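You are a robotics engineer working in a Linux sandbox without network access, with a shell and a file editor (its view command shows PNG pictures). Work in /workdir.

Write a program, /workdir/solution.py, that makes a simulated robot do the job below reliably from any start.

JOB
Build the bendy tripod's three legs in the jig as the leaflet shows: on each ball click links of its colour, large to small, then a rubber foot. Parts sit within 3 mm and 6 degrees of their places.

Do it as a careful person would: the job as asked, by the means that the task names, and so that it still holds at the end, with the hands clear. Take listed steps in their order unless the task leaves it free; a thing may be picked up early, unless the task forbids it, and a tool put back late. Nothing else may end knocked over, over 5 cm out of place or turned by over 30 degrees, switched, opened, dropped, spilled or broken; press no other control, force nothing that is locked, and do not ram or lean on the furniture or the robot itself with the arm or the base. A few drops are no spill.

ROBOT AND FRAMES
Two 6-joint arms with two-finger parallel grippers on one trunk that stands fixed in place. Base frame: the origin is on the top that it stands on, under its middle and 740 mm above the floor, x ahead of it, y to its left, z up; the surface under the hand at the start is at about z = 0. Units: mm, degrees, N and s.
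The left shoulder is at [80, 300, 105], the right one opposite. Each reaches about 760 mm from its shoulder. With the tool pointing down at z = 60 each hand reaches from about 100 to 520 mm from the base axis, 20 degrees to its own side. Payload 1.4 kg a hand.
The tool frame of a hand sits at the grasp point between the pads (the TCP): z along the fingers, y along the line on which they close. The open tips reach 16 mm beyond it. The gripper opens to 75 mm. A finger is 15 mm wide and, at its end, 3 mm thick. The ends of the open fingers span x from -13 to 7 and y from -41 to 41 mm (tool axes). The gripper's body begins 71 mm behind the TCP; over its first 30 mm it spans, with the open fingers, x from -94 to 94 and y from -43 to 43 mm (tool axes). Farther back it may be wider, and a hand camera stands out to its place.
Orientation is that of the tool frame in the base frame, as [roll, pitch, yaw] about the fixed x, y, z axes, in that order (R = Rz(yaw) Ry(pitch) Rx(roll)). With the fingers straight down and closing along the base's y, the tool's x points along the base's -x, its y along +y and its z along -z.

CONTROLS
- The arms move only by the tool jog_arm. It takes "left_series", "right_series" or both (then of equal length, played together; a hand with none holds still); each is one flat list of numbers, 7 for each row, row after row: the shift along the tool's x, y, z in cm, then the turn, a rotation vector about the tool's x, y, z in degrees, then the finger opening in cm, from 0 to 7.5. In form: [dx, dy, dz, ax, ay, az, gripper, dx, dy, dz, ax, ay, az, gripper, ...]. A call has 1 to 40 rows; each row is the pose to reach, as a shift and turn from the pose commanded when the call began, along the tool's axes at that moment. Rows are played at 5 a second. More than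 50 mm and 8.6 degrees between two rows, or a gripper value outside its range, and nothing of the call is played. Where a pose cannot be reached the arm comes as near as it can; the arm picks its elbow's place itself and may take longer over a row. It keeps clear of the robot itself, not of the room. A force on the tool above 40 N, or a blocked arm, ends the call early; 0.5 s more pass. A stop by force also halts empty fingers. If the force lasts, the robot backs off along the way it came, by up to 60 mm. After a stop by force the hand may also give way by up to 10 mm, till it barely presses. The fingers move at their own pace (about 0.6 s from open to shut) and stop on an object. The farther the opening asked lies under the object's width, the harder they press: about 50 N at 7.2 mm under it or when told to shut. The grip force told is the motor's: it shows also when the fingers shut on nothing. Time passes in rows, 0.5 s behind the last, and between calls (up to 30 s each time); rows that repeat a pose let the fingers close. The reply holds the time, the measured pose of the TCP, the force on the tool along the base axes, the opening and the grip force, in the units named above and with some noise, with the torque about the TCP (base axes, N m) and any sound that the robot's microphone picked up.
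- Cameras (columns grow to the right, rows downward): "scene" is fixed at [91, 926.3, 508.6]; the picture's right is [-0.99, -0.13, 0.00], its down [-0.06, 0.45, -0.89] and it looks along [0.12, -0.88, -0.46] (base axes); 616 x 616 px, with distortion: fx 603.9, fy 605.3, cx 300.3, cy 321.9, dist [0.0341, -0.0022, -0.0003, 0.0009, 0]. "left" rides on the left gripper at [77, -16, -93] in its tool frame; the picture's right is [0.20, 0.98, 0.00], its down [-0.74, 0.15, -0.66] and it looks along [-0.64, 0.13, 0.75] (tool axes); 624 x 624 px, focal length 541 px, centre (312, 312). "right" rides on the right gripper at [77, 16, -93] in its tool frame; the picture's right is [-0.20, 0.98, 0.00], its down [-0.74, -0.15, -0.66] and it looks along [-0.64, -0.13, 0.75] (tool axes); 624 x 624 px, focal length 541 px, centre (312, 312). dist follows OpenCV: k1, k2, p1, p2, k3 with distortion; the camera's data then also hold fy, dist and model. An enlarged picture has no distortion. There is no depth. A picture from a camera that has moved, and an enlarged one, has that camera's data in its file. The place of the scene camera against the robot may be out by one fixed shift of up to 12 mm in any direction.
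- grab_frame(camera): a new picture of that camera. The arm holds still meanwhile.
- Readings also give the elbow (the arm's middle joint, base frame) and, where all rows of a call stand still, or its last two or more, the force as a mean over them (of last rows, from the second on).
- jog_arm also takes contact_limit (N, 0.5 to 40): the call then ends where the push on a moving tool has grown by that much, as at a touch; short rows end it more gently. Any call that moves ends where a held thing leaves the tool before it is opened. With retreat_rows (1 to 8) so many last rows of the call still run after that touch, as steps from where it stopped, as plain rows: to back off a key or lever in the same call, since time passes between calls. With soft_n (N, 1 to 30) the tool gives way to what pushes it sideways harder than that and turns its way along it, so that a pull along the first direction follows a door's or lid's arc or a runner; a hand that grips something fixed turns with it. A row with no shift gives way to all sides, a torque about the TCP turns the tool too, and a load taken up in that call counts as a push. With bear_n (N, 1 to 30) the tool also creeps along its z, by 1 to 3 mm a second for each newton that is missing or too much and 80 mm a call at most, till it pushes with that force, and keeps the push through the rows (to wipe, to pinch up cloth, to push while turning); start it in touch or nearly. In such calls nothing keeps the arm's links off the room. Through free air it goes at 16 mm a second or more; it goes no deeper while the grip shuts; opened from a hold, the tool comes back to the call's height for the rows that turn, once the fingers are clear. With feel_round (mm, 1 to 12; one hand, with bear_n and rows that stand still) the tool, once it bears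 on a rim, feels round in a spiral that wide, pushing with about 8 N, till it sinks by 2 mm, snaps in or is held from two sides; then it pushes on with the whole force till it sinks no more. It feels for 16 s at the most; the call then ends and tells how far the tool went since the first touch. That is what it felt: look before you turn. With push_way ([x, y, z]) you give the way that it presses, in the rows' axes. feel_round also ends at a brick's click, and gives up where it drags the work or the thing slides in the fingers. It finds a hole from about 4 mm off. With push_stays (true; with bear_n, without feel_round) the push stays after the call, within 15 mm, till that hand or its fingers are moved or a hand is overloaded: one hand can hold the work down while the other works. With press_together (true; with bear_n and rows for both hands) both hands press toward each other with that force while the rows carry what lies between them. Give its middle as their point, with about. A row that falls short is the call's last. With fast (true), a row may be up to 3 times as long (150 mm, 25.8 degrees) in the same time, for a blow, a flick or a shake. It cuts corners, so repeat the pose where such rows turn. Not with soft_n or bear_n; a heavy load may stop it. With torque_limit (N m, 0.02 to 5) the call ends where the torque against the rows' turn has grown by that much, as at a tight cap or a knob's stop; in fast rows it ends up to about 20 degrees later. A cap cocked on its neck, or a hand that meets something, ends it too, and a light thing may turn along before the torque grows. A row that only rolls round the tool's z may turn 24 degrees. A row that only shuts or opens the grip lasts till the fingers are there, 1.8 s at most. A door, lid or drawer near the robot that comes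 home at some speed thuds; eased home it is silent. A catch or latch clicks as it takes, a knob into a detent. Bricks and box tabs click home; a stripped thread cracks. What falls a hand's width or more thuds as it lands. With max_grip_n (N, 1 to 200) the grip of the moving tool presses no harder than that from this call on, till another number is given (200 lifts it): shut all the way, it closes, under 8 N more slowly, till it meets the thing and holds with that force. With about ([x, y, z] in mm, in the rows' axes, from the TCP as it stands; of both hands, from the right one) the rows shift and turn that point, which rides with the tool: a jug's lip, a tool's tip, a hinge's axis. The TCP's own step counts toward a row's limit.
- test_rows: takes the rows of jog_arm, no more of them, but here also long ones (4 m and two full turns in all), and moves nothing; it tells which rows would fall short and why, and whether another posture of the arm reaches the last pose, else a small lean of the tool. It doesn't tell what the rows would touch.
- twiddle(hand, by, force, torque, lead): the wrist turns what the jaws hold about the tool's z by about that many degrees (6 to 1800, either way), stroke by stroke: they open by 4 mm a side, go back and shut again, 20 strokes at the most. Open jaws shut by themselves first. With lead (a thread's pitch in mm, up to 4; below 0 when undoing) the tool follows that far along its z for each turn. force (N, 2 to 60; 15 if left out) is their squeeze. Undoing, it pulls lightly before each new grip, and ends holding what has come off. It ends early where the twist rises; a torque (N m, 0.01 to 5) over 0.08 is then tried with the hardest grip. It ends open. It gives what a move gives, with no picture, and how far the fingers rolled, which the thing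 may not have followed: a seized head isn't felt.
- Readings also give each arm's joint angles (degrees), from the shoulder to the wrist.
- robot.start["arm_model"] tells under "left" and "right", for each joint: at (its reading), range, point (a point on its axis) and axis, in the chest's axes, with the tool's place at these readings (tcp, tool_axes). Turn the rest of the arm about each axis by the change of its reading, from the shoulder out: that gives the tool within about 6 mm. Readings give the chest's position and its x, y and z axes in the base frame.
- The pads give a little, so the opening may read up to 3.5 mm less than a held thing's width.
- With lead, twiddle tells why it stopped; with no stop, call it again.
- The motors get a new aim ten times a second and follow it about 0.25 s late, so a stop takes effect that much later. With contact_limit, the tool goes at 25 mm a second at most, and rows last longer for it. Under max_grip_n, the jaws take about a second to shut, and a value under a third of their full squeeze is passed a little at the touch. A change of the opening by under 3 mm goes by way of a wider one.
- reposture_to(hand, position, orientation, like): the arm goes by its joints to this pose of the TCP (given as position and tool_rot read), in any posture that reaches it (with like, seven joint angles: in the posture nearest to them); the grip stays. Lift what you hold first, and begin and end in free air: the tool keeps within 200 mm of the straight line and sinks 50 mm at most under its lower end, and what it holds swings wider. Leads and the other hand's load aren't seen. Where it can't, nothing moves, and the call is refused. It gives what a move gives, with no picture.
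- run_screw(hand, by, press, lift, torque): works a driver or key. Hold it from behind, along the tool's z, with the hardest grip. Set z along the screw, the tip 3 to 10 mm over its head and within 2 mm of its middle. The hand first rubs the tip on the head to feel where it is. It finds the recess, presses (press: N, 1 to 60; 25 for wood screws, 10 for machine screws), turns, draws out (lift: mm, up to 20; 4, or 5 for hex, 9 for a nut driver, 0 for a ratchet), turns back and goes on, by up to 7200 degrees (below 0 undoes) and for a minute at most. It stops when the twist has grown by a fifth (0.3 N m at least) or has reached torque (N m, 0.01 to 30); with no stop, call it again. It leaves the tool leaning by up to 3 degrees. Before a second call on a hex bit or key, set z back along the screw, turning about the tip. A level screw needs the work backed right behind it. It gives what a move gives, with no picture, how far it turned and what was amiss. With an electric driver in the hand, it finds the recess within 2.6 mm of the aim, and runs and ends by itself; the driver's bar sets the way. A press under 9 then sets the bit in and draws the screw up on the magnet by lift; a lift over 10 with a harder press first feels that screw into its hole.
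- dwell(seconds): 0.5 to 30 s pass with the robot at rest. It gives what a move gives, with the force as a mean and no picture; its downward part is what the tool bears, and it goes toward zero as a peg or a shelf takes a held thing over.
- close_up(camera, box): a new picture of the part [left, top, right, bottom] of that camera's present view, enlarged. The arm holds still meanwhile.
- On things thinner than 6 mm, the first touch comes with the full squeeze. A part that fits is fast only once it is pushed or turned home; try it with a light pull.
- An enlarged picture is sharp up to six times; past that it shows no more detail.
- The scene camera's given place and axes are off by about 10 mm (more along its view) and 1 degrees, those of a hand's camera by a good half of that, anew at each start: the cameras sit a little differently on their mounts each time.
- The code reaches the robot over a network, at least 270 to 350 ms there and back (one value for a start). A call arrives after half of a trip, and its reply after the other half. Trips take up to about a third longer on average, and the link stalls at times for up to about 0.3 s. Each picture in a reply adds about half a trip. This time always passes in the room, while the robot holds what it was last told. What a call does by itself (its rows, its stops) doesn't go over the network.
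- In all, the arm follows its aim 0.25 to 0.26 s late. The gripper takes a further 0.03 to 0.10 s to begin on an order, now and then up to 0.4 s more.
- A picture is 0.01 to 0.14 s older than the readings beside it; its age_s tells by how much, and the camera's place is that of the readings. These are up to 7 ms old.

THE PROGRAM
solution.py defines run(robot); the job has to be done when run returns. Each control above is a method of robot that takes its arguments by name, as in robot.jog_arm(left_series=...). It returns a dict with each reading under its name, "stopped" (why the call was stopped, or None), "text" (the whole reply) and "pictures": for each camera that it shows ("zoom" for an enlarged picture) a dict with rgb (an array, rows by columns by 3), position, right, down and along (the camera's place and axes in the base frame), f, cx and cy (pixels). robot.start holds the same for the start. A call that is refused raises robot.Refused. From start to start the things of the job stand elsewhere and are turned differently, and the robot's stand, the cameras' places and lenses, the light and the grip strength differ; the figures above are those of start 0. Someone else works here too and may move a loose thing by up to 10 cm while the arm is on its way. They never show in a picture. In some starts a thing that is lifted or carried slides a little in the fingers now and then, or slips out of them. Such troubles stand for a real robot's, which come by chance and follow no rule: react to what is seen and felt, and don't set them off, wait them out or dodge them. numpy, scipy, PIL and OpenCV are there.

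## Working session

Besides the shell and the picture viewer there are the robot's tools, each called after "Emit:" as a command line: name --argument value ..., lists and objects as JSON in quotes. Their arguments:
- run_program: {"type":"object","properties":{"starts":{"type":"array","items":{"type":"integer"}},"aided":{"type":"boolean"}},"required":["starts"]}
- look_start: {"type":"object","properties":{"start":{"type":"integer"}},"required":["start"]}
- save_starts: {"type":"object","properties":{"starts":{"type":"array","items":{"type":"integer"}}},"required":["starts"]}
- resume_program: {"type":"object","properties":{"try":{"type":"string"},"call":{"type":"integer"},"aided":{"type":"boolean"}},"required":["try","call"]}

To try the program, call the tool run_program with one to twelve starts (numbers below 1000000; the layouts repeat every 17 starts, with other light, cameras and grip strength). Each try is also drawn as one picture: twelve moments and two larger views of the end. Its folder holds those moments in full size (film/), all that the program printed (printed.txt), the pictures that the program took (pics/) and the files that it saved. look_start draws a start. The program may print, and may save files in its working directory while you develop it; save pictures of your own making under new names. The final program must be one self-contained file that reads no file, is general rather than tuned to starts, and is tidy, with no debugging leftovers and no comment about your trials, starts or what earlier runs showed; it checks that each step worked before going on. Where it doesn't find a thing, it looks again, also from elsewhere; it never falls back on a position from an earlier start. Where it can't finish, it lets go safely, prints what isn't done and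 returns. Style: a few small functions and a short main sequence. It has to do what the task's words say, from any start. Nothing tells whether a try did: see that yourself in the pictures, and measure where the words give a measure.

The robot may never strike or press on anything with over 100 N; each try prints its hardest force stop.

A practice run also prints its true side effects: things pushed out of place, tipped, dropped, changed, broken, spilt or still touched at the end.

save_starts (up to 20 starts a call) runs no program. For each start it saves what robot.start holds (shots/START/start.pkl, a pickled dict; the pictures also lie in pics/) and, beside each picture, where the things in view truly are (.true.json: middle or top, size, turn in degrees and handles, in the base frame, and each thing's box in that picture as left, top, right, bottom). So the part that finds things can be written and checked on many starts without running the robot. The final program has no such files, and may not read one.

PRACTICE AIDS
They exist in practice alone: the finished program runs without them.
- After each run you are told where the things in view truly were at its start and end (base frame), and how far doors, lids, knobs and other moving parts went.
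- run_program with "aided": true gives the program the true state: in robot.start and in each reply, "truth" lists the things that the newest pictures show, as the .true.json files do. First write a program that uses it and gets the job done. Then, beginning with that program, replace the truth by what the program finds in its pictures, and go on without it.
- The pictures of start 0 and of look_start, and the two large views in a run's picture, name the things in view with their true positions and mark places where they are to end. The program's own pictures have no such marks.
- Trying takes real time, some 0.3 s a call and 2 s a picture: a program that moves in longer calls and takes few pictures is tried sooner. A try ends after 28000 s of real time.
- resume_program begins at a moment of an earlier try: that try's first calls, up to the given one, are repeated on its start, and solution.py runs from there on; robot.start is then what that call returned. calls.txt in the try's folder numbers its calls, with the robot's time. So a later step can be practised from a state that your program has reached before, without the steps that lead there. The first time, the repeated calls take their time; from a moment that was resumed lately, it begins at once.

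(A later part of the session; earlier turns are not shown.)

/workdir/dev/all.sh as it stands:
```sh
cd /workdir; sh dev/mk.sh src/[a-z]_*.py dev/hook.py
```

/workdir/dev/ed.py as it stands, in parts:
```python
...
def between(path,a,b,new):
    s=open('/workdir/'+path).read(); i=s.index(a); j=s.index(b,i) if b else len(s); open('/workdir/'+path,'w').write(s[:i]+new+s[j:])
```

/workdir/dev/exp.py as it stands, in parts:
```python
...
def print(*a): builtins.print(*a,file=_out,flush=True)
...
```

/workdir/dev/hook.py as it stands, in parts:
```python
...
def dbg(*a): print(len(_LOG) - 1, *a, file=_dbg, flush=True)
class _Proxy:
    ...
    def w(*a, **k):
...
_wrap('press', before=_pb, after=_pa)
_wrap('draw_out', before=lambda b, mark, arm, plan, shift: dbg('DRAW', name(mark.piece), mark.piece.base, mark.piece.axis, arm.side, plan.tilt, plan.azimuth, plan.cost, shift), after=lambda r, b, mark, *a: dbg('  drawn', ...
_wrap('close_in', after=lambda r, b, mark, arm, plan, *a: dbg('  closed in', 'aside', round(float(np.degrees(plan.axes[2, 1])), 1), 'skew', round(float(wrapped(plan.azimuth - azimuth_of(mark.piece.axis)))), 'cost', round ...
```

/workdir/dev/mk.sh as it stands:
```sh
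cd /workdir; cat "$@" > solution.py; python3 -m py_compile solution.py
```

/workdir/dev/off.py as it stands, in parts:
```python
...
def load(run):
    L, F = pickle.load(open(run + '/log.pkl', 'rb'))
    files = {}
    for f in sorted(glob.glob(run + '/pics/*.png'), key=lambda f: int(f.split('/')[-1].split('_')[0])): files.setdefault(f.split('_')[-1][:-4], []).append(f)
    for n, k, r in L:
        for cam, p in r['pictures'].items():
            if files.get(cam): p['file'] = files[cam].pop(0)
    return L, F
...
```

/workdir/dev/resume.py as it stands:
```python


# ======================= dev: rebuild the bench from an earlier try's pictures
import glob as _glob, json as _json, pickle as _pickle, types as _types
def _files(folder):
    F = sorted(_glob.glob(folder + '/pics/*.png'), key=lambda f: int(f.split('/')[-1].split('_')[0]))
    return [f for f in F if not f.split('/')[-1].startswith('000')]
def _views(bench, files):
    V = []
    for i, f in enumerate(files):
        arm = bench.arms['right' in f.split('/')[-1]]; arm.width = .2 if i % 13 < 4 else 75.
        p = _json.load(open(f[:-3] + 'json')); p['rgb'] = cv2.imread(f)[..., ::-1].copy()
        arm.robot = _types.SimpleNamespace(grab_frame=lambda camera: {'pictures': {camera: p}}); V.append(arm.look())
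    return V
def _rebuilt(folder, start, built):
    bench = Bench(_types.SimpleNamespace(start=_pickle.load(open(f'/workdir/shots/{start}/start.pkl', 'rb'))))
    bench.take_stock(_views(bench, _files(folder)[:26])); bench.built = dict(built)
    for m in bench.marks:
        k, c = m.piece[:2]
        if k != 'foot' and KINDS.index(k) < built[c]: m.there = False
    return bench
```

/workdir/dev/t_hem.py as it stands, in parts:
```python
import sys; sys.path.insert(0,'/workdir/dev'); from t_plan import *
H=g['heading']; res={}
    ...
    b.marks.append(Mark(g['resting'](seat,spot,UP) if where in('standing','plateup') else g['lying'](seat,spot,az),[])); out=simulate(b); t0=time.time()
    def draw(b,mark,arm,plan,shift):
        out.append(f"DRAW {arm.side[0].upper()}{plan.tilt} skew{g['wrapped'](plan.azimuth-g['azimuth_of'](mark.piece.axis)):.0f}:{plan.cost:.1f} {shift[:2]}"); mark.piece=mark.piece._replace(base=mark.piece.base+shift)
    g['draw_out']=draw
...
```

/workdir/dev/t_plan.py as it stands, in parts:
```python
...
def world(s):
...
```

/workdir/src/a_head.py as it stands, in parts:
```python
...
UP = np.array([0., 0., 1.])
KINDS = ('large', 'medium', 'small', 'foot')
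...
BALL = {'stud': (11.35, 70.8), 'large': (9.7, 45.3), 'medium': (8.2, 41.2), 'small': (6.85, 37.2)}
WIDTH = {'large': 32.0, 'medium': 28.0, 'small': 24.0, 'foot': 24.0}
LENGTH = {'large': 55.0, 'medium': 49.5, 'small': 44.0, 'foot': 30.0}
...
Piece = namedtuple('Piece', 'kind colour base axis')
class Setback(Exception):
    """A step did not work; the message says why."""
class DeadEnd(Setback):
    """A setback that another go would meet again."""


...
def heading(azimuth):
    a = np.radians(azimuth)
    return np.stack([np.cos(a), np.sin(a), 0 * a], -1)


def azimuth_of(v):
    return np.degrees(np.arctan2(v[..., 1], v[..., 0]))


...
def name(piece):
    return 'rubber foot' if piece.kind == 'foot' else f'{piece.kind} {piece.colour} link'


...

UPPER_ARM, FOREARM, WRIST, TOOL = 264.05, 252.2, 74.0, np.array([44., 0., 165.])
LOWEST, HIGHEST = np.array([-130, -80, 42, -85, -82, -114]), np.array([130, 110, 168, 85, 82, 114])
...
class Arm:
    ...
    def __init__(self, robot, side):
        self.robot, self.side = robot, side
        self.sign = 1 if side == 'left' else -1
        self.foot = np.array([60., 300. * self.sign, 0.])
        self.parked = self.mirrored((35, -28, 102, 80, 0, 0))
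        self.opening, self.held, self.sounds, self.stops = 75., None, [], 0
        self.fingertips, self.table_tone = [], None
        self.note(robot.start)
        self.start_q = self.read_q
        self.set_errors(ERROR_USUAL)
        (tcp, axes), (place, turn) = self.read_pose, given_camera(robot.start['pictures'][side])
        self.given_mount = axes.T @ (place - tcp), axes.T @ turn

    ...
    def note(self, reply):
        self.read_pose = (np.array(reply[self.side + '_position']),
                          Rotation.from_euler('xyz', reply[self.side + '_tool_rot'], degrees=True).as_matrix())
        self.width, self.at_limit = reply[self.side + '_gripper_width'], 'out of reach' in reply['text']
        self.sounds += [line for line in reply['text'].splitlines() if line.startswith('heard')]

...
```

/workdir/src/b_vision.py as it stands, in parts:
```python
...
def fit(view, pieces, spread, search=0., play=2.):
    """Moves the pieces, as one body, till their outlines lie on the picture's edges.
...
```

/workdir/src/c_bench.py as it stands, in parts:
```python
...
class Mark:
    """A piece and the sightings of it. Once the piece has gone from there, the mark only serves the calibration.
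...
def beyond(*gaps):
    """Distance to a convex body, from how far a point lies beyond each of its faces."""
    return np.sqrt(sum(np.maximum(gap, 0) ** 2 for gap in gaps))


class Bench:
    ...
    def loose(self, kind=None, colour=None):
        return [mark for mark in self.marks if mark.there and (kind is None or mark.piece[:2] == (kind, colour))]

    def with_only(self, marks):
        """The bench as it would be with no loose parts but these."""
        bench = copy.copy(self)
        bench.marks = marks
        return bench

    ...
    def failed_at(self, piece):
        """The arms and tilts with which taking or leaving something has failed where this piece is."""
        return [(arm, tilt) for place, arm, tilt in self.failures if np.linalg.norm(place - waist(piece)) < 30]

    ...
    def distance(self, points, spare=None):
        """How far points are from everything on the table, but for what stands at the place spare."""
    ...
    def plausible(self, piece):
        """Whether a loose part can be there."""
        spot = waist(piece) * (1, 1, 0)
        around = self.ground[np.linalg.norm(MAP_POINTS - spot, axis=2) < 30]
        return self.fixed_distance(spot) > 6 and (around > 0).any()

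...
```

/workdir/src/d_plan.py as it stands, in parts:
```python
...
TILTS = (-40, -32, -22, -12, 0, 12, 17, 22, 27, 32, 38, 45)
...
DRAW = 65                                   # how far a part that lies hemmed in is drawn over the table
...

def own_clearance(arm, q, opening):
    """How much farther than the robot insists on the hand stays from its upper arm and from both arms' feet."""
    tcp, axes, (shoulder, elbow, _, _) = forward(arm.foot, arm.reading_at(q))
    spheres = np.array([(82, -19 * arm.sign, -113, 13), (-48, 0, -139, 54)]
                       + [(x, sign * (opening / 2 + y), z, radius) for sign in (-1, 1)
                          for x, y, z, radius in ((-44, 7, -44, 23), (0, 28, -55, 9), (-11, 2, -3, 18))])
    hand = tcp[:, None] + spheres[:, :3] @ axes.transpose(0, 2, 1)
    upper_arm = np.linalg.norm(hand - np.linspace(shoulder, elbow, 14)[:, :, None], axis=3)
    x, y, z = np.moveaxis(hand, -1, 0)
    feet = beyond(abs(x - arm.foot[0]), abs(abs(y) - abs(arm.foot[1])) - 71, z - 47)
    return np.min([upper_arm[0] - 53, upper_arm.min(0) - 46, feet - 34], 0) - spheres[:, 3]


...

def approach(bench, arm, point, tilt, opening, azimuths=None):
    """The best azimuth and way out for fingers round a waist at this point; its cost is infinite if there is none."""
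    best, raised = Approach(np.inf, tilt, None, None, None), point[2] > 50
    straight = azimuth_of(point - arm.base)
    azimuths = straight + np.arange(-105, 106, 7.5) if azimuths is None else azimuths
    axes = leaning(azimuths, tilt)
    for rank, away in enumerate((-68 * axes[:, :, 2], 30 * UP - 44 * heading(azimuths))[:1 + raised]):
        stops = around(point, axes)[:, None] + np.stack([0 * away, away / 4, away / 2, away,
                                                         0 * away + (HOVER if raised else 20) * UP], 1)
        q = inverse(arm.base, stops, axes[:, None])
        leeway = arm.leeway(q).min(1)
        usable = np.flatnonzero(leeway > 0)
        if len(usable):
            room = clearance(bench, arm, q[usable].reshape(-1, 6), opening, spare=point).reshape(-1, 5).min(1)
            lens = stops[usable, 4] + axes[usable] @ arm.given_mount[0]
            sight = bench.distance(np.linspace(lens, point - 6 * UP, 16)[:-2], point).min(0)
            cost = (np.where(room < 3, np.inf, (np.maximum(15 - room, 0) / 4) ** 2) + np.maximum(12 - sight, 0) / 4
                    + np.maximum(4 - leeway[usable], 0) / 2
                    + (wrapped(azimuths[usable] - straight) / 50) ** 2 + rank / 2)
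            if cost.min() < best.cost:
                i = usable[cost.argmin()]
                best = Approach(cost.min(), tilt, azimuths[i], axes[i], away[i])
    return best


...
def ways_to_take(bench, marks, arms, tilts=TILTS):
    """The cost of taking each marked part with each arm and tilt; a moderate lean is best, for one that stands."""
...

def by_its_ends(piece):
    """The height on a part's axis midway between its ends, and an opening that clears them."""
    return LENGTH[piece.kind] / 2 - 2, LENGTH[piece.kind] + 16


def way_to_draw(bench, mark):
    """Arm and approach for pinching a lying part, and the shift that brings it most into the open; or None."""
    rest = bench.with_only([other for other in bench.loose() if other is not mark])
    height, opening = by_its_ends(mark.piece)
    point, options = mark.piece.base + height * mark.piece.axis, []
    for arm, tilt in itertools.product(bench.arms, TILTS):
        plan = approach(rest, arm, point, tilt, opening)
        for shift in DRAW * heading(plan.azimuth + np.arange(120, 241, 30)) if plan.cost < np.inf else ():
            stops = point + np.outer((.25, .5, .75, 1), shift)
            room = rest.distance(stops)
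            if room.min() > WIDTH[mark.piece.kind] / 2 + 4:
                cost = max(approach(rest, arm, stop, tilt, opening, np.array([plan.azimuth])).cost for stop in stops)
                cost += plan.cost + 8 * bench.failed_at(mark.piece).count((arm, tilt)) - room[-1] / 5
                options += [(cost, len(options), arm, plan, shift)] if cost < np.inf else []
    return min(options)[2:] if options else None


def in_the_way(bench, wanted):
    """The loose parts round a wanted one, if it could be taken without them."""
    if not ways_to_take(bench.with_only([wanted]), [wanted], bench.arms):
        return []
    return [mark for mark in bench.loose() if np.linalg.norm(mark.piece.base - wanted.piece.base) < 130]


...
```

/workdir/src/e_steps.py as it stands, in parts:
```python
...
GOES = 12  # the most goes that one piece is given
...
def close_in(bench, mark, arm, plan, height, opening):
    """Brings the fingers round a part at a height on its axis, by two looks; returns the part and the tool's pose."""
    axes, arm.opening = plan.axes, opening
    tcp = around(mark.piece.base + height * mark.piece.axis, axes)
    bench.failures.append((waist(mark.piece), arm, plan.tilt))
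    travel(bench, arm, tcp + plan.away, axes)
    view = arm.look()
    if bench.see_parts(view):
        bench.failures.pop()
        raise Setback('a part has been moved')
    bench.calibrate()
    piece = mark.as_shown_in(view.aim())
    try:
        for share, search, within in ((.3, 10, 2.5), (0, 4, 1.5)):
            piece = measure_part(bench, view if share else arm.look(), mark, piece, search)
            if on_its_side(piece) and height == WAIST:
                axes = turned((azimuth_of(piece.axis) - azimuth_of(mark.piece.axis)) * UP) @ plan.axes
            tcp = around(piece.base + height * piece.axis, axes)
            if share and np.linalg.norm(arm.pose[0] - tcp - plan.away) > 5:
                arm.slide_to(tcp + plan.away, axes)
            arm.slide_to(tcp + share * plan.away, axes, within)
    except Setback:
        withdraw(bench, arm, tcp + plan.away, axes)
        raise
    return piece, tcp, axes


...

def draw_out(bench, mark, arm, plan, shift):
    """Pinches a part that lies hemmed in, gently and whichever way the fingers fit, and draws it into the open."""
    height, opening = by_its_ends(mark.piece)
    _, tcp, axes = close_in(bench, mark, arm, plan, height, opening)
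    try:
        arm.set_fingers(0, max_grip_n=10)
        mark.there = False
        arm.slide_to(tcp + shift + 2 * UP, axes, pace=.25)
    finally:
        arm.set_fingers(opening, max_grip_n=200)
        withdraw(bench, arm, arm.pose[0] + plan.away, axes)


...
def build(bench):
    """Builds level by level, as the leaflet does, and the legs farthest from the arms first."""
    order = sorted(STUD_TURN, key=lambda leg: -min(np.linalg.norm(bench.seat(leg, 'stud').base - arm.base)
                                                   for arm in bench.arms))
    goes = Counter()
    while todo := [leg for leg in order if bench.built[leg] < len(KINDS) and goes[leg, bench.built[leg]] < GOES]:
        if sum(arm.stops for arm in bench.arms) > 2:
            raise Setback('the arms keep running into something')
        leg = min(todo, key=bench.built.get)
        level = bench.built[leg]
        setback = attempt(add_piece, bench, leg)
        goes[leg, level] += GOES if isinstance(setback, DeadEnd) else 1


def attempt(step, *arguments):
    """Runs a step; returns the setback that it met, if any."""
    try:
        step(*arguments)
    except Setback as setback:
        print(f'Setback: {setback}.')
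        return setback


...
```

```bash
cd /workdir && cp keep/final2.py solution.py; grep -c "STAGED SLIP" runs/049_*/dbg.txt
```

```text
runs/049_start19/dbg.txt:4
runs/049_start22/dbg.txt:4
runs/049_start25/dbg.txt:4
runs/049_start28/dbg.txt:4
runs/049_start32/dbg.txt:4
runs/049_start37/dbg.txt:4
```

```bash
cd /workdir && export OMP_NUM_THREADS=1 && for s in 22 37; do echo == $s; grep -v "^  *\[" runs/049_start$s/dbg.txt | grep "STAGED\|found\|SETBACK\|PICK\|DRAW\|DOWN" | cut -c1-330 | head -32; done
```

```text
== 22
60 PICK large orange link [141.2 214.3   0. ]  right 45 clock 99.6
93 PICK large teal link [375.9 -50.2   0. ]  left 12 clock 162.9
96   SETBACK in close_in a part has been moved 
96   SETBACK in pick a part has been moved 
96 PICK large teal link [425.6   9.4   0. ]  left 22 clock 173.6
99   SETBACK in close_in a part has been moved 
99   SETBACK in pick a part has been moved 
99 PICK large teal link [434.6  18.6   0. ]  left 22 clock 180.1
128 PICK large white link [208.1 350.2   0. ]  left 17 clock 215.5
137 STAGED SLIP large white link [254.7 218.8 160.2]
141   SETBACK in click_on the large white link slipped out 
170   found [(array([ 98.9, 357.8,  20.7]), array([ 1. , -0.1, -0.2]), np.float64(0.75))] others []
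170 PICK medium orange link [277.3 166.5   0. ]  left 22 clock 291.1
179 STAGED SLIP medium orange link [288.2 102.9 130.2]
183   SETBACK in click_on the medium orange link slipped out 
212   found [(array([338.6,  93.9,  18.2]), array([ 0.9, -0.4, -0.2]), np.float64(0.83))] others [('large white link', array([ 98.5, 357.7,  20.7]), np.float64(0.77))]
212 PICK medium orange link [338.6  93.9  18.2] [ 0.9 -0.4 -0.2] left 0 clock 365.5
223 DOWN (array([356., 140.,   0.]), Approach(cost=np.float64(3.61), tilt=np.float64(8.892020558729627), azimuth=np.float64(66.19979600960366), axes=array([[-0.4, -0.9,  0.1],
236 PICK medium orange link [351.7 130.2  18.2] [ 0.4  0.9 -0.2] left 45 clock 406.5
250   SETBACK in pick the fingers did not close on the medium orange link 
250 PICK medium orange link [354.8 135.6  18.2] [ 0.4  0.9 -0.2] left 45 clock 430.4
261   SETBACK in pick the fingers did not close on the medium orange link 
261 PICK medium orange link [348.7 140.7  18.2] [ 0.4  0.9 -0.2] left -12 clock 447.1
271 DOWN (array([356., 356.,   0.]), Approach(cost=np.float64(1.5672782484355658), tilt=np.float64(-21.53424259702234), azimuth=np.float64(-48.19653735733398), axes=array([[-0.6,  0.7, -0.2],
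284 PICK medium orange link [363.1 348.   18.2] [-0.6  0.7 -0.2] left 45 clock 482.4
294 DOWN (array([308., 404.,   0.]), Approach(cost=np.float64(6.58176354364484), tilt=np.float64(-40.0), azimuth=np.float64(106.9776754953341), axes=array([[ 0.2, -1. ,  0.2],
308 PICK medium orange link [308. 404.   0.]  left 22 clock 520.4
336 PICK medium teal link [149.3 -83.    0. ]  left 22 clock 557.5
365 PICK small orange link [ 352.3 -187.9    0. ]  right 27 clock 593.3
375 STAGED SLIP small orange link [ 328.1 -164.9  128.9]
379   SETBACK in click_on the small orange link slipped out 
408   found [(array([ 330.6, -174. ,    0. ]), array([0., 0., 1.]), np.float64(0.85))] others [('large white link', array([ 99.5, 359.4,  20.7]), np.float64(0.77))]
== 37
60 PICK large orange link [241.8 438.    0. ]  left 22 clock 101.8
69 STAGED SLIP large orange link [248.3 366.3 115.8]
73   SETBACK in click_on the large orange link slipped out 
102   found [(array([250.6, 382.3,   0. ]), array([0., 0., 1.]), np.float64(0.85))] others []
102 PICK large orange link [250.6 382.3   0. ]  left 22 clock 189.3
129 PICK large white link [347.9 208.6   0. ]  left 27 clock 226.9
157 PICK large teal link [ 319.2 -125.4    0. ]  left 27 clock 263.0
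187 PICK medium orange link [218.  -43.8   0. ]  left 22 clock 303.4
215 PICK medium white link [122.2  20.5   0. ]  right 22 clock 338.6
247 PICK medium teal link [111.9 447.1   0. ]  left 27 clock 382.3
258 STAGED SLIP medium teal link [217.3 220.9 154.3]
262   SETBACK in click_on the medium teal link slipped out 
291   found [(array([166.6, 217.3,  18.2]), array([-0.3,  0.9, -0.2]), np.float64(0.81))] others []
291 PICK small orange link [243.9 242.1   0. ]  left 22 clock 463.5
318 PICK small white link [345.6  81.    0. ]  right 27 clock 501.2
348 PICK rubber foot [450.9 -76.2   0. ]  left 27 clock 541.5
359 STAGED SLIP rubber foot [271.3 111.9 215.2]
363   SETBACK in click_on the rubber foot slipped out 
392   found [(array([145.9, 396.5,   0. ]), array([0., 0., 1.]), 1.0), (array([175.4, 286.3,   0. ]), array([0., 0., 1.]), 1.0), (array([283.6, 255.6,  12.5]), array([ 1. , -0.1, -0. ]), np.float64(0.84))] others [('medium teal link', array([167. , 218.1,  18.2]), np.float64(0.81))]
392 PICK rubber foot [145.9 396.5   0. ]  left 12 clock 619.5
401 DOWN (array([236., 500.,   0.]), Approach(cost=np.float64(0.0), tilt=np.float64(12.083709745905715), azimuth=np.float64(46.11901491331357), axes=array([[-0.7, -0.7,  0.1],
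413 PICK rubber foot [236. 500.   0.]  left 27 clock 650.1
444 PICK rubber foot [175.2 286.4   0. ]  left 0 clock 687.0
453 DOWN (array([140., -28.,   0.]), Approach(cost=np.float64(0.0), tilt=np.float64(-0.013305999734109345), azimuth=np.float64(-73.51508795746996), axes=array([[-0.3,  1. , -0. ],
453 STAGED SLIP rubber foot [163.7 237.3 122.9]
486   found [(array([282. , 256.4,  12.5]), array([ 1. , -0.1, -0. ]), np.float64(0.88)), (array([194.7, 246.7,  29.8]), array([-0., -0., -1.]), np.float64(0.83))] others [('medium teal link', array([208.1, 270.9,  18.2]), np.float64(0.69))]
486 PICK rubber foot [282.  256.4  12.5] [ 1.  -0.1 -0. ] left 0 clock 759.7
495 DOWN (array([332., 452.,   0.]), Approach(cost=np.float64(3.61), tilt=np.float64(-3.265776052649315), azimuth=np.float64(-67.16739767259946), axes=array([[-0.4,  0.9, -0. ],
507 PICK rubber foot [327.7 462.1  12.5] [ 0.4 -0.9 -0. ] left 38 clock 797.5
518 DOWN (array([ 92., 116.,   0.]), Approach(cost=np.float64(7.66176354364489), tilt=np.float64(-40.0), azimuth=np.float64(-172.5824834481146), axes=array([[ 0.8,  0.1,  0.6],
523 DOWN (array([284., -76.,   0.]), Approach(cost=np.float64(8.269263543644835), tilt=np.float64(-40.0), azimuth=np.float64(-162.3187931420149), axes=array([[ 0.7,  0.3,  0.6],
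539 PICK rubber foot [284. -76.   0.]  right 32 clock 864.6
```

```bash
cd /workdir && export OMP_NUM_THREADS=1 && cat > /tmp/b.py <<'EOF'
import sys; sys.path.insert(0,'/workdir/dev'); from t_plan import *
H=g['heading']; az=g['azimuth_of']
CASES=[(20,'large','white',(130.1,203.5),90,dict(orange=1,teal=0,white=0)),(22,'large','white',(98.9,357.8),-4,dict(orange=1,teal=1,white=0)),(37,'medium','teal',(166.6,217.3),108,dict(orange=2,teal=1,white=2)),(27,'large','white',(39.1,43.2),-6,dict(orange=1,teal=1,white=0))]
for s,k,c,xy,a,built in CASES:
    b=world(s%17); b.built=built
    b.marks=[m for m in b.marks if m.piece[:2]!=(k,c) and (m.piece.kind=='foot' or g['KINDS'].index(m.piece.kind)>=built[m.piece.colour])]
    p=g['lying'](Piece(k,c,np.zeros(3),UP),np.array([*xy,0])+11*H(a),a); rest=b.with_only(b.marks)
    for nm,h,op,turns in (('waist',11,g['WIDTH'][k]+18,(0,18)),('waist narrow',11,g['WIDTH'][k]+9,(0,18)),('rim',3,g['WIDTH'][k]+9,(0,20)),('ball',g['BALL'][k][1],g['WIDTH'][k]+9,(0,20,40,60)),('ends',*g['by_its_ends'](p),None)):
        A=None if turns is None else a+np.array([s_*t+q for t in turns for s_ in(-1,1) for q in(0,180)])
        r=[(round(float(P.cost),1),arm.side[0],t,round(float(g['wrapped'](P.azimuth-a)))) for arm in b.arms for t in g['TILTS'] if (P:=g['approach'](rest,arm,p.base+h*p.axis,t,op,A)).cost<np.inf]
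        print(s,nm,sorted(r)[:5])
EOF
python3 /tmp/b.py
```

```text
20 waist []
20 waist narrow []
20 rim [(7.3, 'l', -22, -180)]
20 ball []
20 ends [(5.8, 'l', 0, -106)]
22 waist []
22 waist narrow []
22 rim []
22 ball [(1.2, 'l', -32, 60), (1.2, 'l', -22, 60), (8.5, 'l', -40, -20)]
22 ends []
37 waist []
37 waist narrow []
37 rim []
37 ball []
37 ends []
27 waist []
27 waist narrow []
27 rim []
27 ball [(0.7, 'l', 38, -120), (2.4, 'l', 32, -140), (2.9, 'l', 45, -120), (3.4, 'r', -22, 0), (3.7, 'r', -12, 0)]
27 ends [(0.9, 'l', 38, -128), (0.9, 'l', 45, -128), (4.1, 'l', 32, -143), (6.1, 'r', -32, 13), (10.1, 'r', -22, 13)]
```

```bash
cd /workdir && export OMP_NUM_THREADS=1 && python3 - <<'EOF'
import sys; sys.path.insert(0,'dev'); from ed import *
f='src/d_plan.py'
sub(f,'''def own_clearance(arm, q, opening):
''','''def from_feet(points):
    """How far points are from the space that the robot keeps free round the feet of its arms."""
    x, y, z = np.moveaxis(points, -1, 0)
    return beyond(abs(x - FOOT[0]), abs(abs(y) - FOOT[1]) - 71, z - 47) - 34


def own_clearance(arm, q, opening):
''','''    x, y, z = np.moveaxis(hand, -1, 0)
    feet = beyond(abs(x - arm.foot[0]), abs(abs(y) - abs(arm.foot[1])) - 71, z - 47)
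    return np.min([upper_arm[0] - 53, upper_arm.min(0) - 46, feet - 34], 0) - spheres[:, 3]
''','''    return np.min([upper_arm[0] - 53, upper_arm.min(0) - 46, from_feet(hand)], 0) - spheres[:, 3]
''')
sub('src/a_head.py',"UPPER_ARM, FOREARM, WRIST, TOOL =","FOOT = np.array([60., 300., 0.])\nUPPER_ARM, FOREARM, WRIST, TOOL =","np.array([60., 300. * self.sign, 0.])","FOOT * (1, self.sign, 1)")
between(f,'def by_its_ends','def in_the_way','''def pinches(piece):
    """Ways to pinch a lying part, by its ends or by its ball: height on its axis, opening and the azimuths that fit."""
    yield LENGTH[piece.kind] / 2 - 2, LENGTH[piece.kind] + 16, None
    if piece.kind in BALL:
        yield BALL[piece.kind][1], WIDTH[piece.kind] + 9, azimuth_of(piece.axis) + np.array([-20, 0, 20, 160, 180, 200])


def ways_out(bench, piece):
    """The shifts by which a lying part can be drawn over the table, each with the cost of taking it from there."""
    for shift in DRAW * heading(azimuth_of(piece.axis) + np.arange(0, 360, 30)):
        stops = piece.base + (LENGTH[piece.kind] / 2 - 2) * piece.axis + np.outer((.25, .5, .75, 1), shift)
        room = np.minimum(bench.distance(stops), from_feet(stops))
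        drawn = piece._replace(base=piece.base + shift)
        if room.min() > WIDTH[piece.kind] / 2 + 4 and bench.plausible(drawn):
            yield shift, min([30, *ways_to_take(bench, [Mark(drawn, [])], bench.arms).values()]) - room[-1] / 5


def way_to_draw(bench, mark):
    """Arm, approach, height and opening for pinching a lying part, and the shift that frees it best; or None."""
    piece, rest = mark.piece, bench.with_only([other for other in bench.loose() if other is not mark])
    shifts, options = list(ways_out(rest, piece)), []
    for (height, opening, azimuths), arm, tilt in itertools.product(pinches(piece), bench.arms, TILTS):
        point = piece.base + height * piece.axis
        plan = approach(rest, arm, point, tilt, opening, azimuths)
        for shift, onward in shifts if plan.cost < np.inf else ():
            cost = max(approach(rest, arm, point + share * shift, tilt, opening, np.array([plan.azimuth])).cost
                       for share in (.25, .5, .75, 1))
            cost += plan.cost + onward + 8 * bench.failed_at(piece).count((arm, tilt))
            options += [(cost, len(options), arm, plan, height, opening, shift)] if cost < np.inf else []
    return min(options)[2:] if options else None


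''')
f='src/e_steps.py'
sub(f,"def draw_out(bench, mark, arm, plan, shift):","def draw_out(bench, mark, arm, plan, height, opening, shift):","    height, opening = by_its_ends(mark.piece)\n","",
"        bench.failures.pop()\n    finally:","        bench.failures.pop()\n        bench.searches[piece[:2]] = 0\n    finally:")
between(f,'    goes = Counter()\n','def attempt','''    goes, dead_ends = Counter(), set()
    while todo := [leg for leg in order if bench.built[leg] < len(KINDS) and goes[leg, bench.built[leg]] < GOES
                   and (leg, *bench.built.values()) not in dead_ends]:
        if sum(arm.stops for arm in bench.arms) > 2:
            raise Setback('the arms keep running into something')
        leg = min(todo, key=bench.built.get)
        goes[leg, bench.built[leg]] += 1
        if isinstance(attempt(add_piece, bench, leg), DeadEnd):
            dead_ends.add((leg, *bench.built.values()))


''')
sub('src/a_head.py','"""A setback that another go would meet again."""','"""A setback that another go would meet again, till some other part has left the table."""')
sub('dev/hook.py',"before=lambda b, mark, arm, plan, shift: dbg('DRAW', name(mark.piece), mark.piece.base, mark.piece.axis, arm.side, plan.tilt, plan.azimuth, plan.cost, shift)","before=lambda b, mark, arm, plan, h, op, shift: dbg('DRAW', name(mark.piece), mark.piece.base, mark.piece.axis, arm.side, plan.tilt, plan.azimuth, plan.cost, h, op, shift)")
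sub('dev/t_hem.py',"def draw(b,mark,arm,plan,shift):","def draw(b,mark,arm,plan,h,op,shift):",'f"DRAW {arm','f"DRAW h{h:.0f} {arm')
EOF
awk 'length>120' src/*.py
cat >> /tmp/b.py <<'EOF'
    m=Mark(p,[]); b.marks.append(m); t0=time.time(); w=g['way_to_draw'](b,m); print('  ->',w and (w[0].side,w[1].tilt,round(w[1].azimuth),round(w[1].cost,1),w[2:]),round(time.time()-t0))
EOF
sed -i "s/,('ends',\*g\['by_its_ends'\](p),None))/)/" /tmp/b.py; python3 /tmp/b.py | grep -e '->'
```

```text
  -> ('left', 0, -16, np.float64(5.8), (25.5, 71.0, array([ -0., -65.,   0.]))) 1
  -> ('left', -40, -24, np.float64(8.5), (45.3, 41.0, array([ 4.5, 64.8,  0. ]))) 1
  -> None 1
  -> ('left', 38, -134, np.float64(0.9), (25.5, 71.0, array([38.2, 52.6,  0. ]))) 4
```

```bash
cd /workdir && cat > dev/rr.py <<'EOF'
_CASES = {('037', 20): (105, dict(orange=1, teal=0, white=0), 'white'), ('049', 22): (141, dict(orange=1, teal=1, white=0), 'white'), ('046', 27): (269, dict(orange=1, teal=1, white=0), 'white')}
def _when(s): return float([l for l in open(f'/workdir/runs/{s[0]}_start{s[1]}/calls.txt') if l.split()[0] == str(_CASES[s][0])][0].split()[1])
def run(robot):
    s = min(_CASES, key=lambda s: abs(_when(s) - robot.start['clock'])); _, built, leg = _CASES[s]
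    bench = _rebuilt(f'/workdir/runs/{s[0]}_start{s[1]}', s[1], built)
    for arm in bench.arms: arm.robot = robot; arm.note(robot.start); arm.sounds.clear()
    for m in bench.loose(KINDS[built[leg]], leg): m.there = False
    for go in range(GOES):
        if isinstance(attempt(add_piece, bench, leg), DeadEnd) or bench.built[leg] > built[leg]: break
    for arm in bench.arms: attempt(park, bench, arm)
    print(s, bench.built)
EOF
grep "^141 " runs/049_start22/calls.txt; grep "^269 " runs/046_start27/calls.txt; grep "CLICK" runs/046_start27/dbg.txt | head -5; sh dev/mk.sh src/[a-z]_*.py dev/resume.py dev/rr.py dev/hook.py
```

```text
141 241.7 s jog_arm
269 494.8 s jog_arm
70 CLICK orange
98 CLICK teal
237 CLICK teal
265 CLICK white
307 CLICK orange
```

Emit:
save_starts --starts '[22,27]'

```text
shots/22: start.pkl, pics/000_scene.true.json, pics/000_right.true.json, pics/000_left.true.json
shots/27: start.pkl, pics/000_scene.true.json, pics/000_right.true.json, pics/000_left.true.json
```

Emit:
resume_program --try "037_start20" --call 105 --aided true

```text
start 20: the program ran to its end; ended at 252 s after 30 calls; force stops 0; side effects: none; picture: runs/051_start20/film.png
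truly, at the start (base frame, mm): large orange link middle [247.0, 439.0, 27.0], turned -174.0 degrees; medium orange link middle [220.0, -46.0, 25.0], turned -68.0 degrees; small orange link middle [245.0, 242.0, 22.0], turned 49.0 degrees; rubber foot middle [453.0, -78.0, 15.0], turned 58.0 degrees; large teal link middle [321.0, -128.0, 27.0], turned 41.0 degrees; medium teal link middle [113.0, 446.0, 25.0], turned 164.0 degrees; rubber foot middle [147.0, 396.0, 15.0], turned 23.0 degrees; large white link middle [351.0, 208.0, 27.0], turned -73.0 degrees; medium white link middle [123.0, 20.0, 25.0], turned -2.0 degrees; small white link middle [347.0, 80.0, 22.0], turned -66.0 degrees; rubber foot middle [176.0, 286.0, 15.0], turned -51.0 degrees; leaflet middle [538.0, 216.0, 133.0], turned -85.0 degrees; bendy tripod head middle [229.0, 130.0, 46.0], turned -90.0 degrees
truly, at the end (base frame, mm): large orange link middle [260.0, 130.0, 95.0], turned 113.0 degrees; medium orange link middle [220.0, -46.0, 25.0], turned -68.0 degrees; small orange link middle [245.0, 242.0, 22.0], turned 49.0 degrees; rubber foot middle [453.0, -78.0, 15.0], turned 58.0 degrees; large teal link middle [321.0, -128.0, 27.0], turned 41.0 degrees; medium teal link middle [113.0, 446.0, 25.0], turned 164.0 degrees; rubber foot middle [147.0, 396.0, 15.0], turned 23.0 degrees; large white link middle [132.0, 229.0, 14.0], turned 179.0 degrees; medium white link middle [123.0, 20.0, 25.0], turned -2.0 degrees; small white link middle [347.0, 80.0, 22.0], turned -66.0 degrees; rubber foot middle [176.0, 286.0, 15.0], turned -51.0 degrees; bendy tripod head middle [229.0, 130.0, 46.0], turned -90.0 degrees; leaflet middle [538.0, 216.0, 133.0], turned -85.0 degrees; dive filter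 middle [272.0, -795.0, 35.0], turned -90.0 degrees
Setback: the large white link is out of reach.
('037', 20) {'orange': 1, 'teal': 0, 'white': 0}
```

Emit:
resume_program --try "049_start22" --call 141 --aided true

```text
start 22: the program ran to its end; ended at 429 s after 107 calls; force stops 0; side effects: none; picture: runs/052_start22/film.png
truly, at the start (base frame, mm): large orange link middle [145.0, 217.0, 27.0], turned -102.0 degrees; medium orange link middle [280.0, 168.0, 25.0], turned 34.0 degrees; small orange link middle [355.0, -188.0, 22.0], turned -88.0 degrees; rubber foot middle [205.0, -436.0, 15.0], turned 170.0 degrees; large teal link middle [380.0, -50.0, 27.0], turned -105.0 degrees; medium teal link middle [151.0, -83.0, 25.0], turned -97.0 degrees; small teal link middle [419.0, -172.0, 22.0], turned -76.0 degrees; rubber foot middle [120.0, 32.0, 15.0], turned -131.0 degrees; large white link middle [211.0, 353.0, 27.0], turned 35.0 degrees; medium white link middle [248.0, -330.0, 25.0], turned -165.0 degrees; small white link middle [332.0, -391.0, 22.0], turned 92.0 degrees; rubber foot middle [428.0, 270.0, 15.0], turned 104.0 degrees; bendy tripod head middle [279.0, -20.0, 46.0], turned -90.0 degrees; leaflet middle [591.0, -27.0, 133.0], turned -85.0 degrees
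truly, at the end (base frame, mm): large orange link middle [311.0, -20.0, 95.0], turned -172.0 degrees; medium orange link middle [280.0, 168.0, 25.0], turned 34.0 degrees; small orange link middle [355.0, -188.0, 22.0], turned -88.0 degrees; rubber foot middle [205.0, -436.0, 15.0], turned 170.0 degrees; large teal link middle [264.0, 7.0, 95.0], turned -115.0 degrees; medium teal link middle [151.0, -83.0, 25.0], turned -97.0 degrees; small teal link middle [419.0, -172.0, 22.0], turned -76.0 degrees; rubber foot middle [120.0, 32.0, 15.0], turned -131.0 degrees; large white link middle [264.0, -46.0, 95.0], turned 105.0 degrees; medium white link middle [248.0, -330.0, 25.0], turned -165.0 degrees; small white link middle [332.0, -391.0, 22.0], turned 92.0 degrees; bendy tripod head middle [280.0, -19.0, 46.0], turned -90.0 degrees
Setback: the fingers did not close on the large white link.
('049', 22) {'orange': 1, 'teal': 1, 'white': 1}
```

Emit:
resume_program --try "046_start27" --call 269 --aided true

```text
start 27: the program ran to its end; ended at 765 s after 134 calls; force stops 0; side effects: none; picture: runs/053_start27/film.png
truly, at the start (base frame, mm): large orange link middle [408.0, 359.0, 27.0], turned -98.0 degrees; medium orange link middle [237.0, -412.0, 25.0], turned -112.0 degrees; rubber foot middle [353.0, -147.0, 15.0], turned 124.0 degrees; large teal link middle [365.0, -334.0, 27.0], turned 133.0 degrees; medium teal link middle [213.0, 103.0, 25.0], turned 57.0 degrees; small teal link middle [313.0, -219.0, 22.0], turned 14.0 degrees; rubber foot middle [403.0, -98.0, 15.0], turned 24.0 degrees; large white link middle [212.0, 257.0, 27.0], turned 85.0 degrees; medium white link middle [186.0, -395.0, 25.0], turned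 -8.0 degrees; small white link middle [246.0, 170.0, 22.0], turned -169.0 degrees; rubber foot middle [347.0, 190.0, 15.0], turned -54.0 degrees; leaflet middle [586.0, 113.0, 133.0], turned -90.0 degrees; bendy tripod head middle [279.0, -20.0, 46.0], turned -90.0 degrees
truly, at the end (base frame, mm): large orange link middle [311.0, -20.0, 95.0], turned -161.0 degrees; medium orange link middle [237.0, -412.0, 25.0], turned -112.0 degrees; small orange link middle [388.0, 286.0, 22.0], turned -137.0 degrees; rubber foot middle [142.0, -29.0, 15.0], turned 171.0 degrees; large teal link middle [264.0, 7.0, 95.0], turned -111.0 degrees; medium teal link middle [213.0, 103.0, 25.0], turned 57.0 degrees; small teal link middle [71.0, 18.0, 22.0], turned 110.0 degrees; rubber foot middle [403.0, -98.0, 15.0], turned 24.0 degrees; large white link middle [264.0, -47.0, 95.0], turned 128.0 degrees; medium white link middle [186.0, -395.0, 25.0], turned -8.0 degrees; small white link middle [246.0, 170.0, 22.0], turned -169.0 degrees; rubber foot middle [347.0, 190.0, 15.0], turned -54.0 degrees; bendy tripod head middle [280.0, -20.0, 46.0], turned -90.0 degrees
('046', 27) {'orange': 1, 'teal': 1, 'white': 1}
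```

```bash
cd /workdir && cp keep/final2.py solution.py; for d in $(ls -d runs/05*); do echo == $d; grep -v "^  *\[" $d/dbg.txt | grep "found\|SETBACK\|PICK\|DRAW\|drawn\|DOWN\|!!" | cut -c1-170 | head -20; done
```

```text
== runs/051_start20
30   found [(array([127.5, 203. ,  20.7]), array([ 0. ,  1. , -0.2]), np.float64(0.76))] others []
== runs/052_start22
29   found [(array([ 96.7, 357.2,  20.7]), array([ 1. , -0.1, -0.2]), np.float64(0.78))] others []
29 DRAW large white link [ 96.7 357.2  20.7] [ 1.  -0.1 -0.2] left -40 14.795269253667247 10.048131867002727 45.3 41.0 [ 27.3 -59.    0. ]
41   drawn [(array([125.8, 293.2,  20.7]), array([ 1. ,  0.1, -0.2]), np.float64(0.83))]
41 PICK large white link [125.8 293.2  20.7] [ 1.   0.1 -0.2] left -40 clock 328.9
50   SETBACK in pick the fingers did not close on the large white link 
50 PICK large white link [125.6 293.2  20.7] [ 1.   0.1 -0.2] left -40 clock 342.9
60 DOWN (array([404.,  -4.,   0.]), Approach(cost=np.float64(1.3537681063055729), tilt=np.float64(45.0), azimuth=np.float64(-49.57924993334848), axes=array([[-0.5,  0.8, 
75 PICK large white link [404.  -4.   0.]  right 27 clock 380.8
102    !! None ['heard: snap']
== runs/053_start27
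29   found [(array([36.4, 42.9, 20.7]), array([ 1. , -0.1, -0.2]), np.float64(0.74))] others [('small orange link', array([381.7, 286. ,   0. ]), np.float64(0.85)), ('sma
29 DRAW large white link [36.4 42.9 20.7] [ 1.  -0.1 -0.2] left 38 -135.54730871758267 1.0704725025932014 25.5 71.0 [-25.1  59.9   0. ]
40   drawn []
70   found [(array([ 17.1, 100.7,  20.7]), array([ 1. , -0.1, -0.2]), np.float64(0.73))] others [('small orange link', array([382., 283.,   0.]), np.float64(0.85)), ('sma
70 PICK large white link [ 17.1 100.7  20.7] [ 1.  -0.1 -0.2] right 45 clock 646.4
83 DOWN (array([ 308., -340.,    0.]), Approach(cost=np.float64(6.581763543644912), tilt=np.float64(-40.0), azimuth=np.float64(-92.64493583047619), axes=array([[ 0. ,  1.
98 PICK large white link [ 308. -340.    0.]  right 27 clock 709.0
129    !! None ['heard: snap']
```

```bash
cd /workdir && export OMP_NUM_THREADS=1 && grep "found" runs/053_start27/dbg.txt | cut -c100-600; python3 - <<'EOF'
import pickle
L,F=pickle.load(open('runs/053_start27/log.pkl','rb')); last=None
for i,(n,k,r) in enumerate(L):
    for t in r.get('truth') or []:
        if t['name']=='small teal link' and t['centre']!=last: last=t['centre']; print(i,n,t['centre'],t.get('tilt'))
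print([ (i,L[i][2].get('left_position'),L[i][2].get('right_position')) for i in range(28,42) if 'left_position' in L[i][2]])
EOF
```

```text
ll orange link', array([381.7, 286. ,   0. ]), np.float64(0.85)), ('small teal link', array([112.7,  66.4,   0. ]), np.float64(0.82)), ('rubber foot', array([137.6, -28.5,   0. ]), np.float64(0.84))]
small orange link', array([382., 283.,   0.]), np.float64(0.85)), ('small teal link', array([113.3,  66. ,   0. ]), np.float64(0.92)), ('rubber foot', array([138.4, -29.3,   0. ]), np.float64(0.85))]
0 start [117.0, 68.0, 22.0] 0
72 jog_arm [71.0, 18.0, 22.0] 0
[(28, [275.9, 308.7, 383.1], [217.0, -405.7, 233.3]), (29, [217.2, 404.9, 229.8], [217.0, -405.8, 233.3]), (30, [257.8, 217.4, 154.1], [216.9, -405.8, 233.3]), (31, [90.9, 72.7, 82.4], [217.0, -405.8, 233.3]), (33, [69.7, 52.4, 48.8], [216.9, -405.8, 233.4]), (35, [59.7, 44.0, 33.1], [216.9, -405.8, 233.4]), (36, [59.9, 44.2, 31.5], [216.9, -405.8, 233.4]), (37, [34.4, 101.4, 33.8], [216.9, -405.8, 233.4]), (38, [33.5, 103.3, 32.5], [216.9, -405.8, 233.4]), (39, [64.8, 130.6, 89.5], [216.9, -405.8, 233.4]), (41, [222.9, 226.2, 161.1], [216.9, -405.9, 233.4])]
```

```bash
cd /workdir && ls && cmp keep/final2.py solution.py && echo same && cat dev/mk.sh && ls src && wc -l src/*.py && ls runs | tail -5
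```

```text
__pycache__
dev
keep
kin0.py
lay.py
pics
runs
shots
solution.py
src
start0
same
cd /workdir; cat "$@" > solution.py; python3 -m py_compile solution.py
a_head.py
b_vision.py
c_bench.py
d_plan.py
e_steps.py
  338 src/a_head.py
  309 src/b_vision.py
  309 src/c_bench.py
  257 src/d_plan.py
  331 src/e_steps.py
 1544 total
049_start32
049_start37
051_start20
052_start22
053_start27
```

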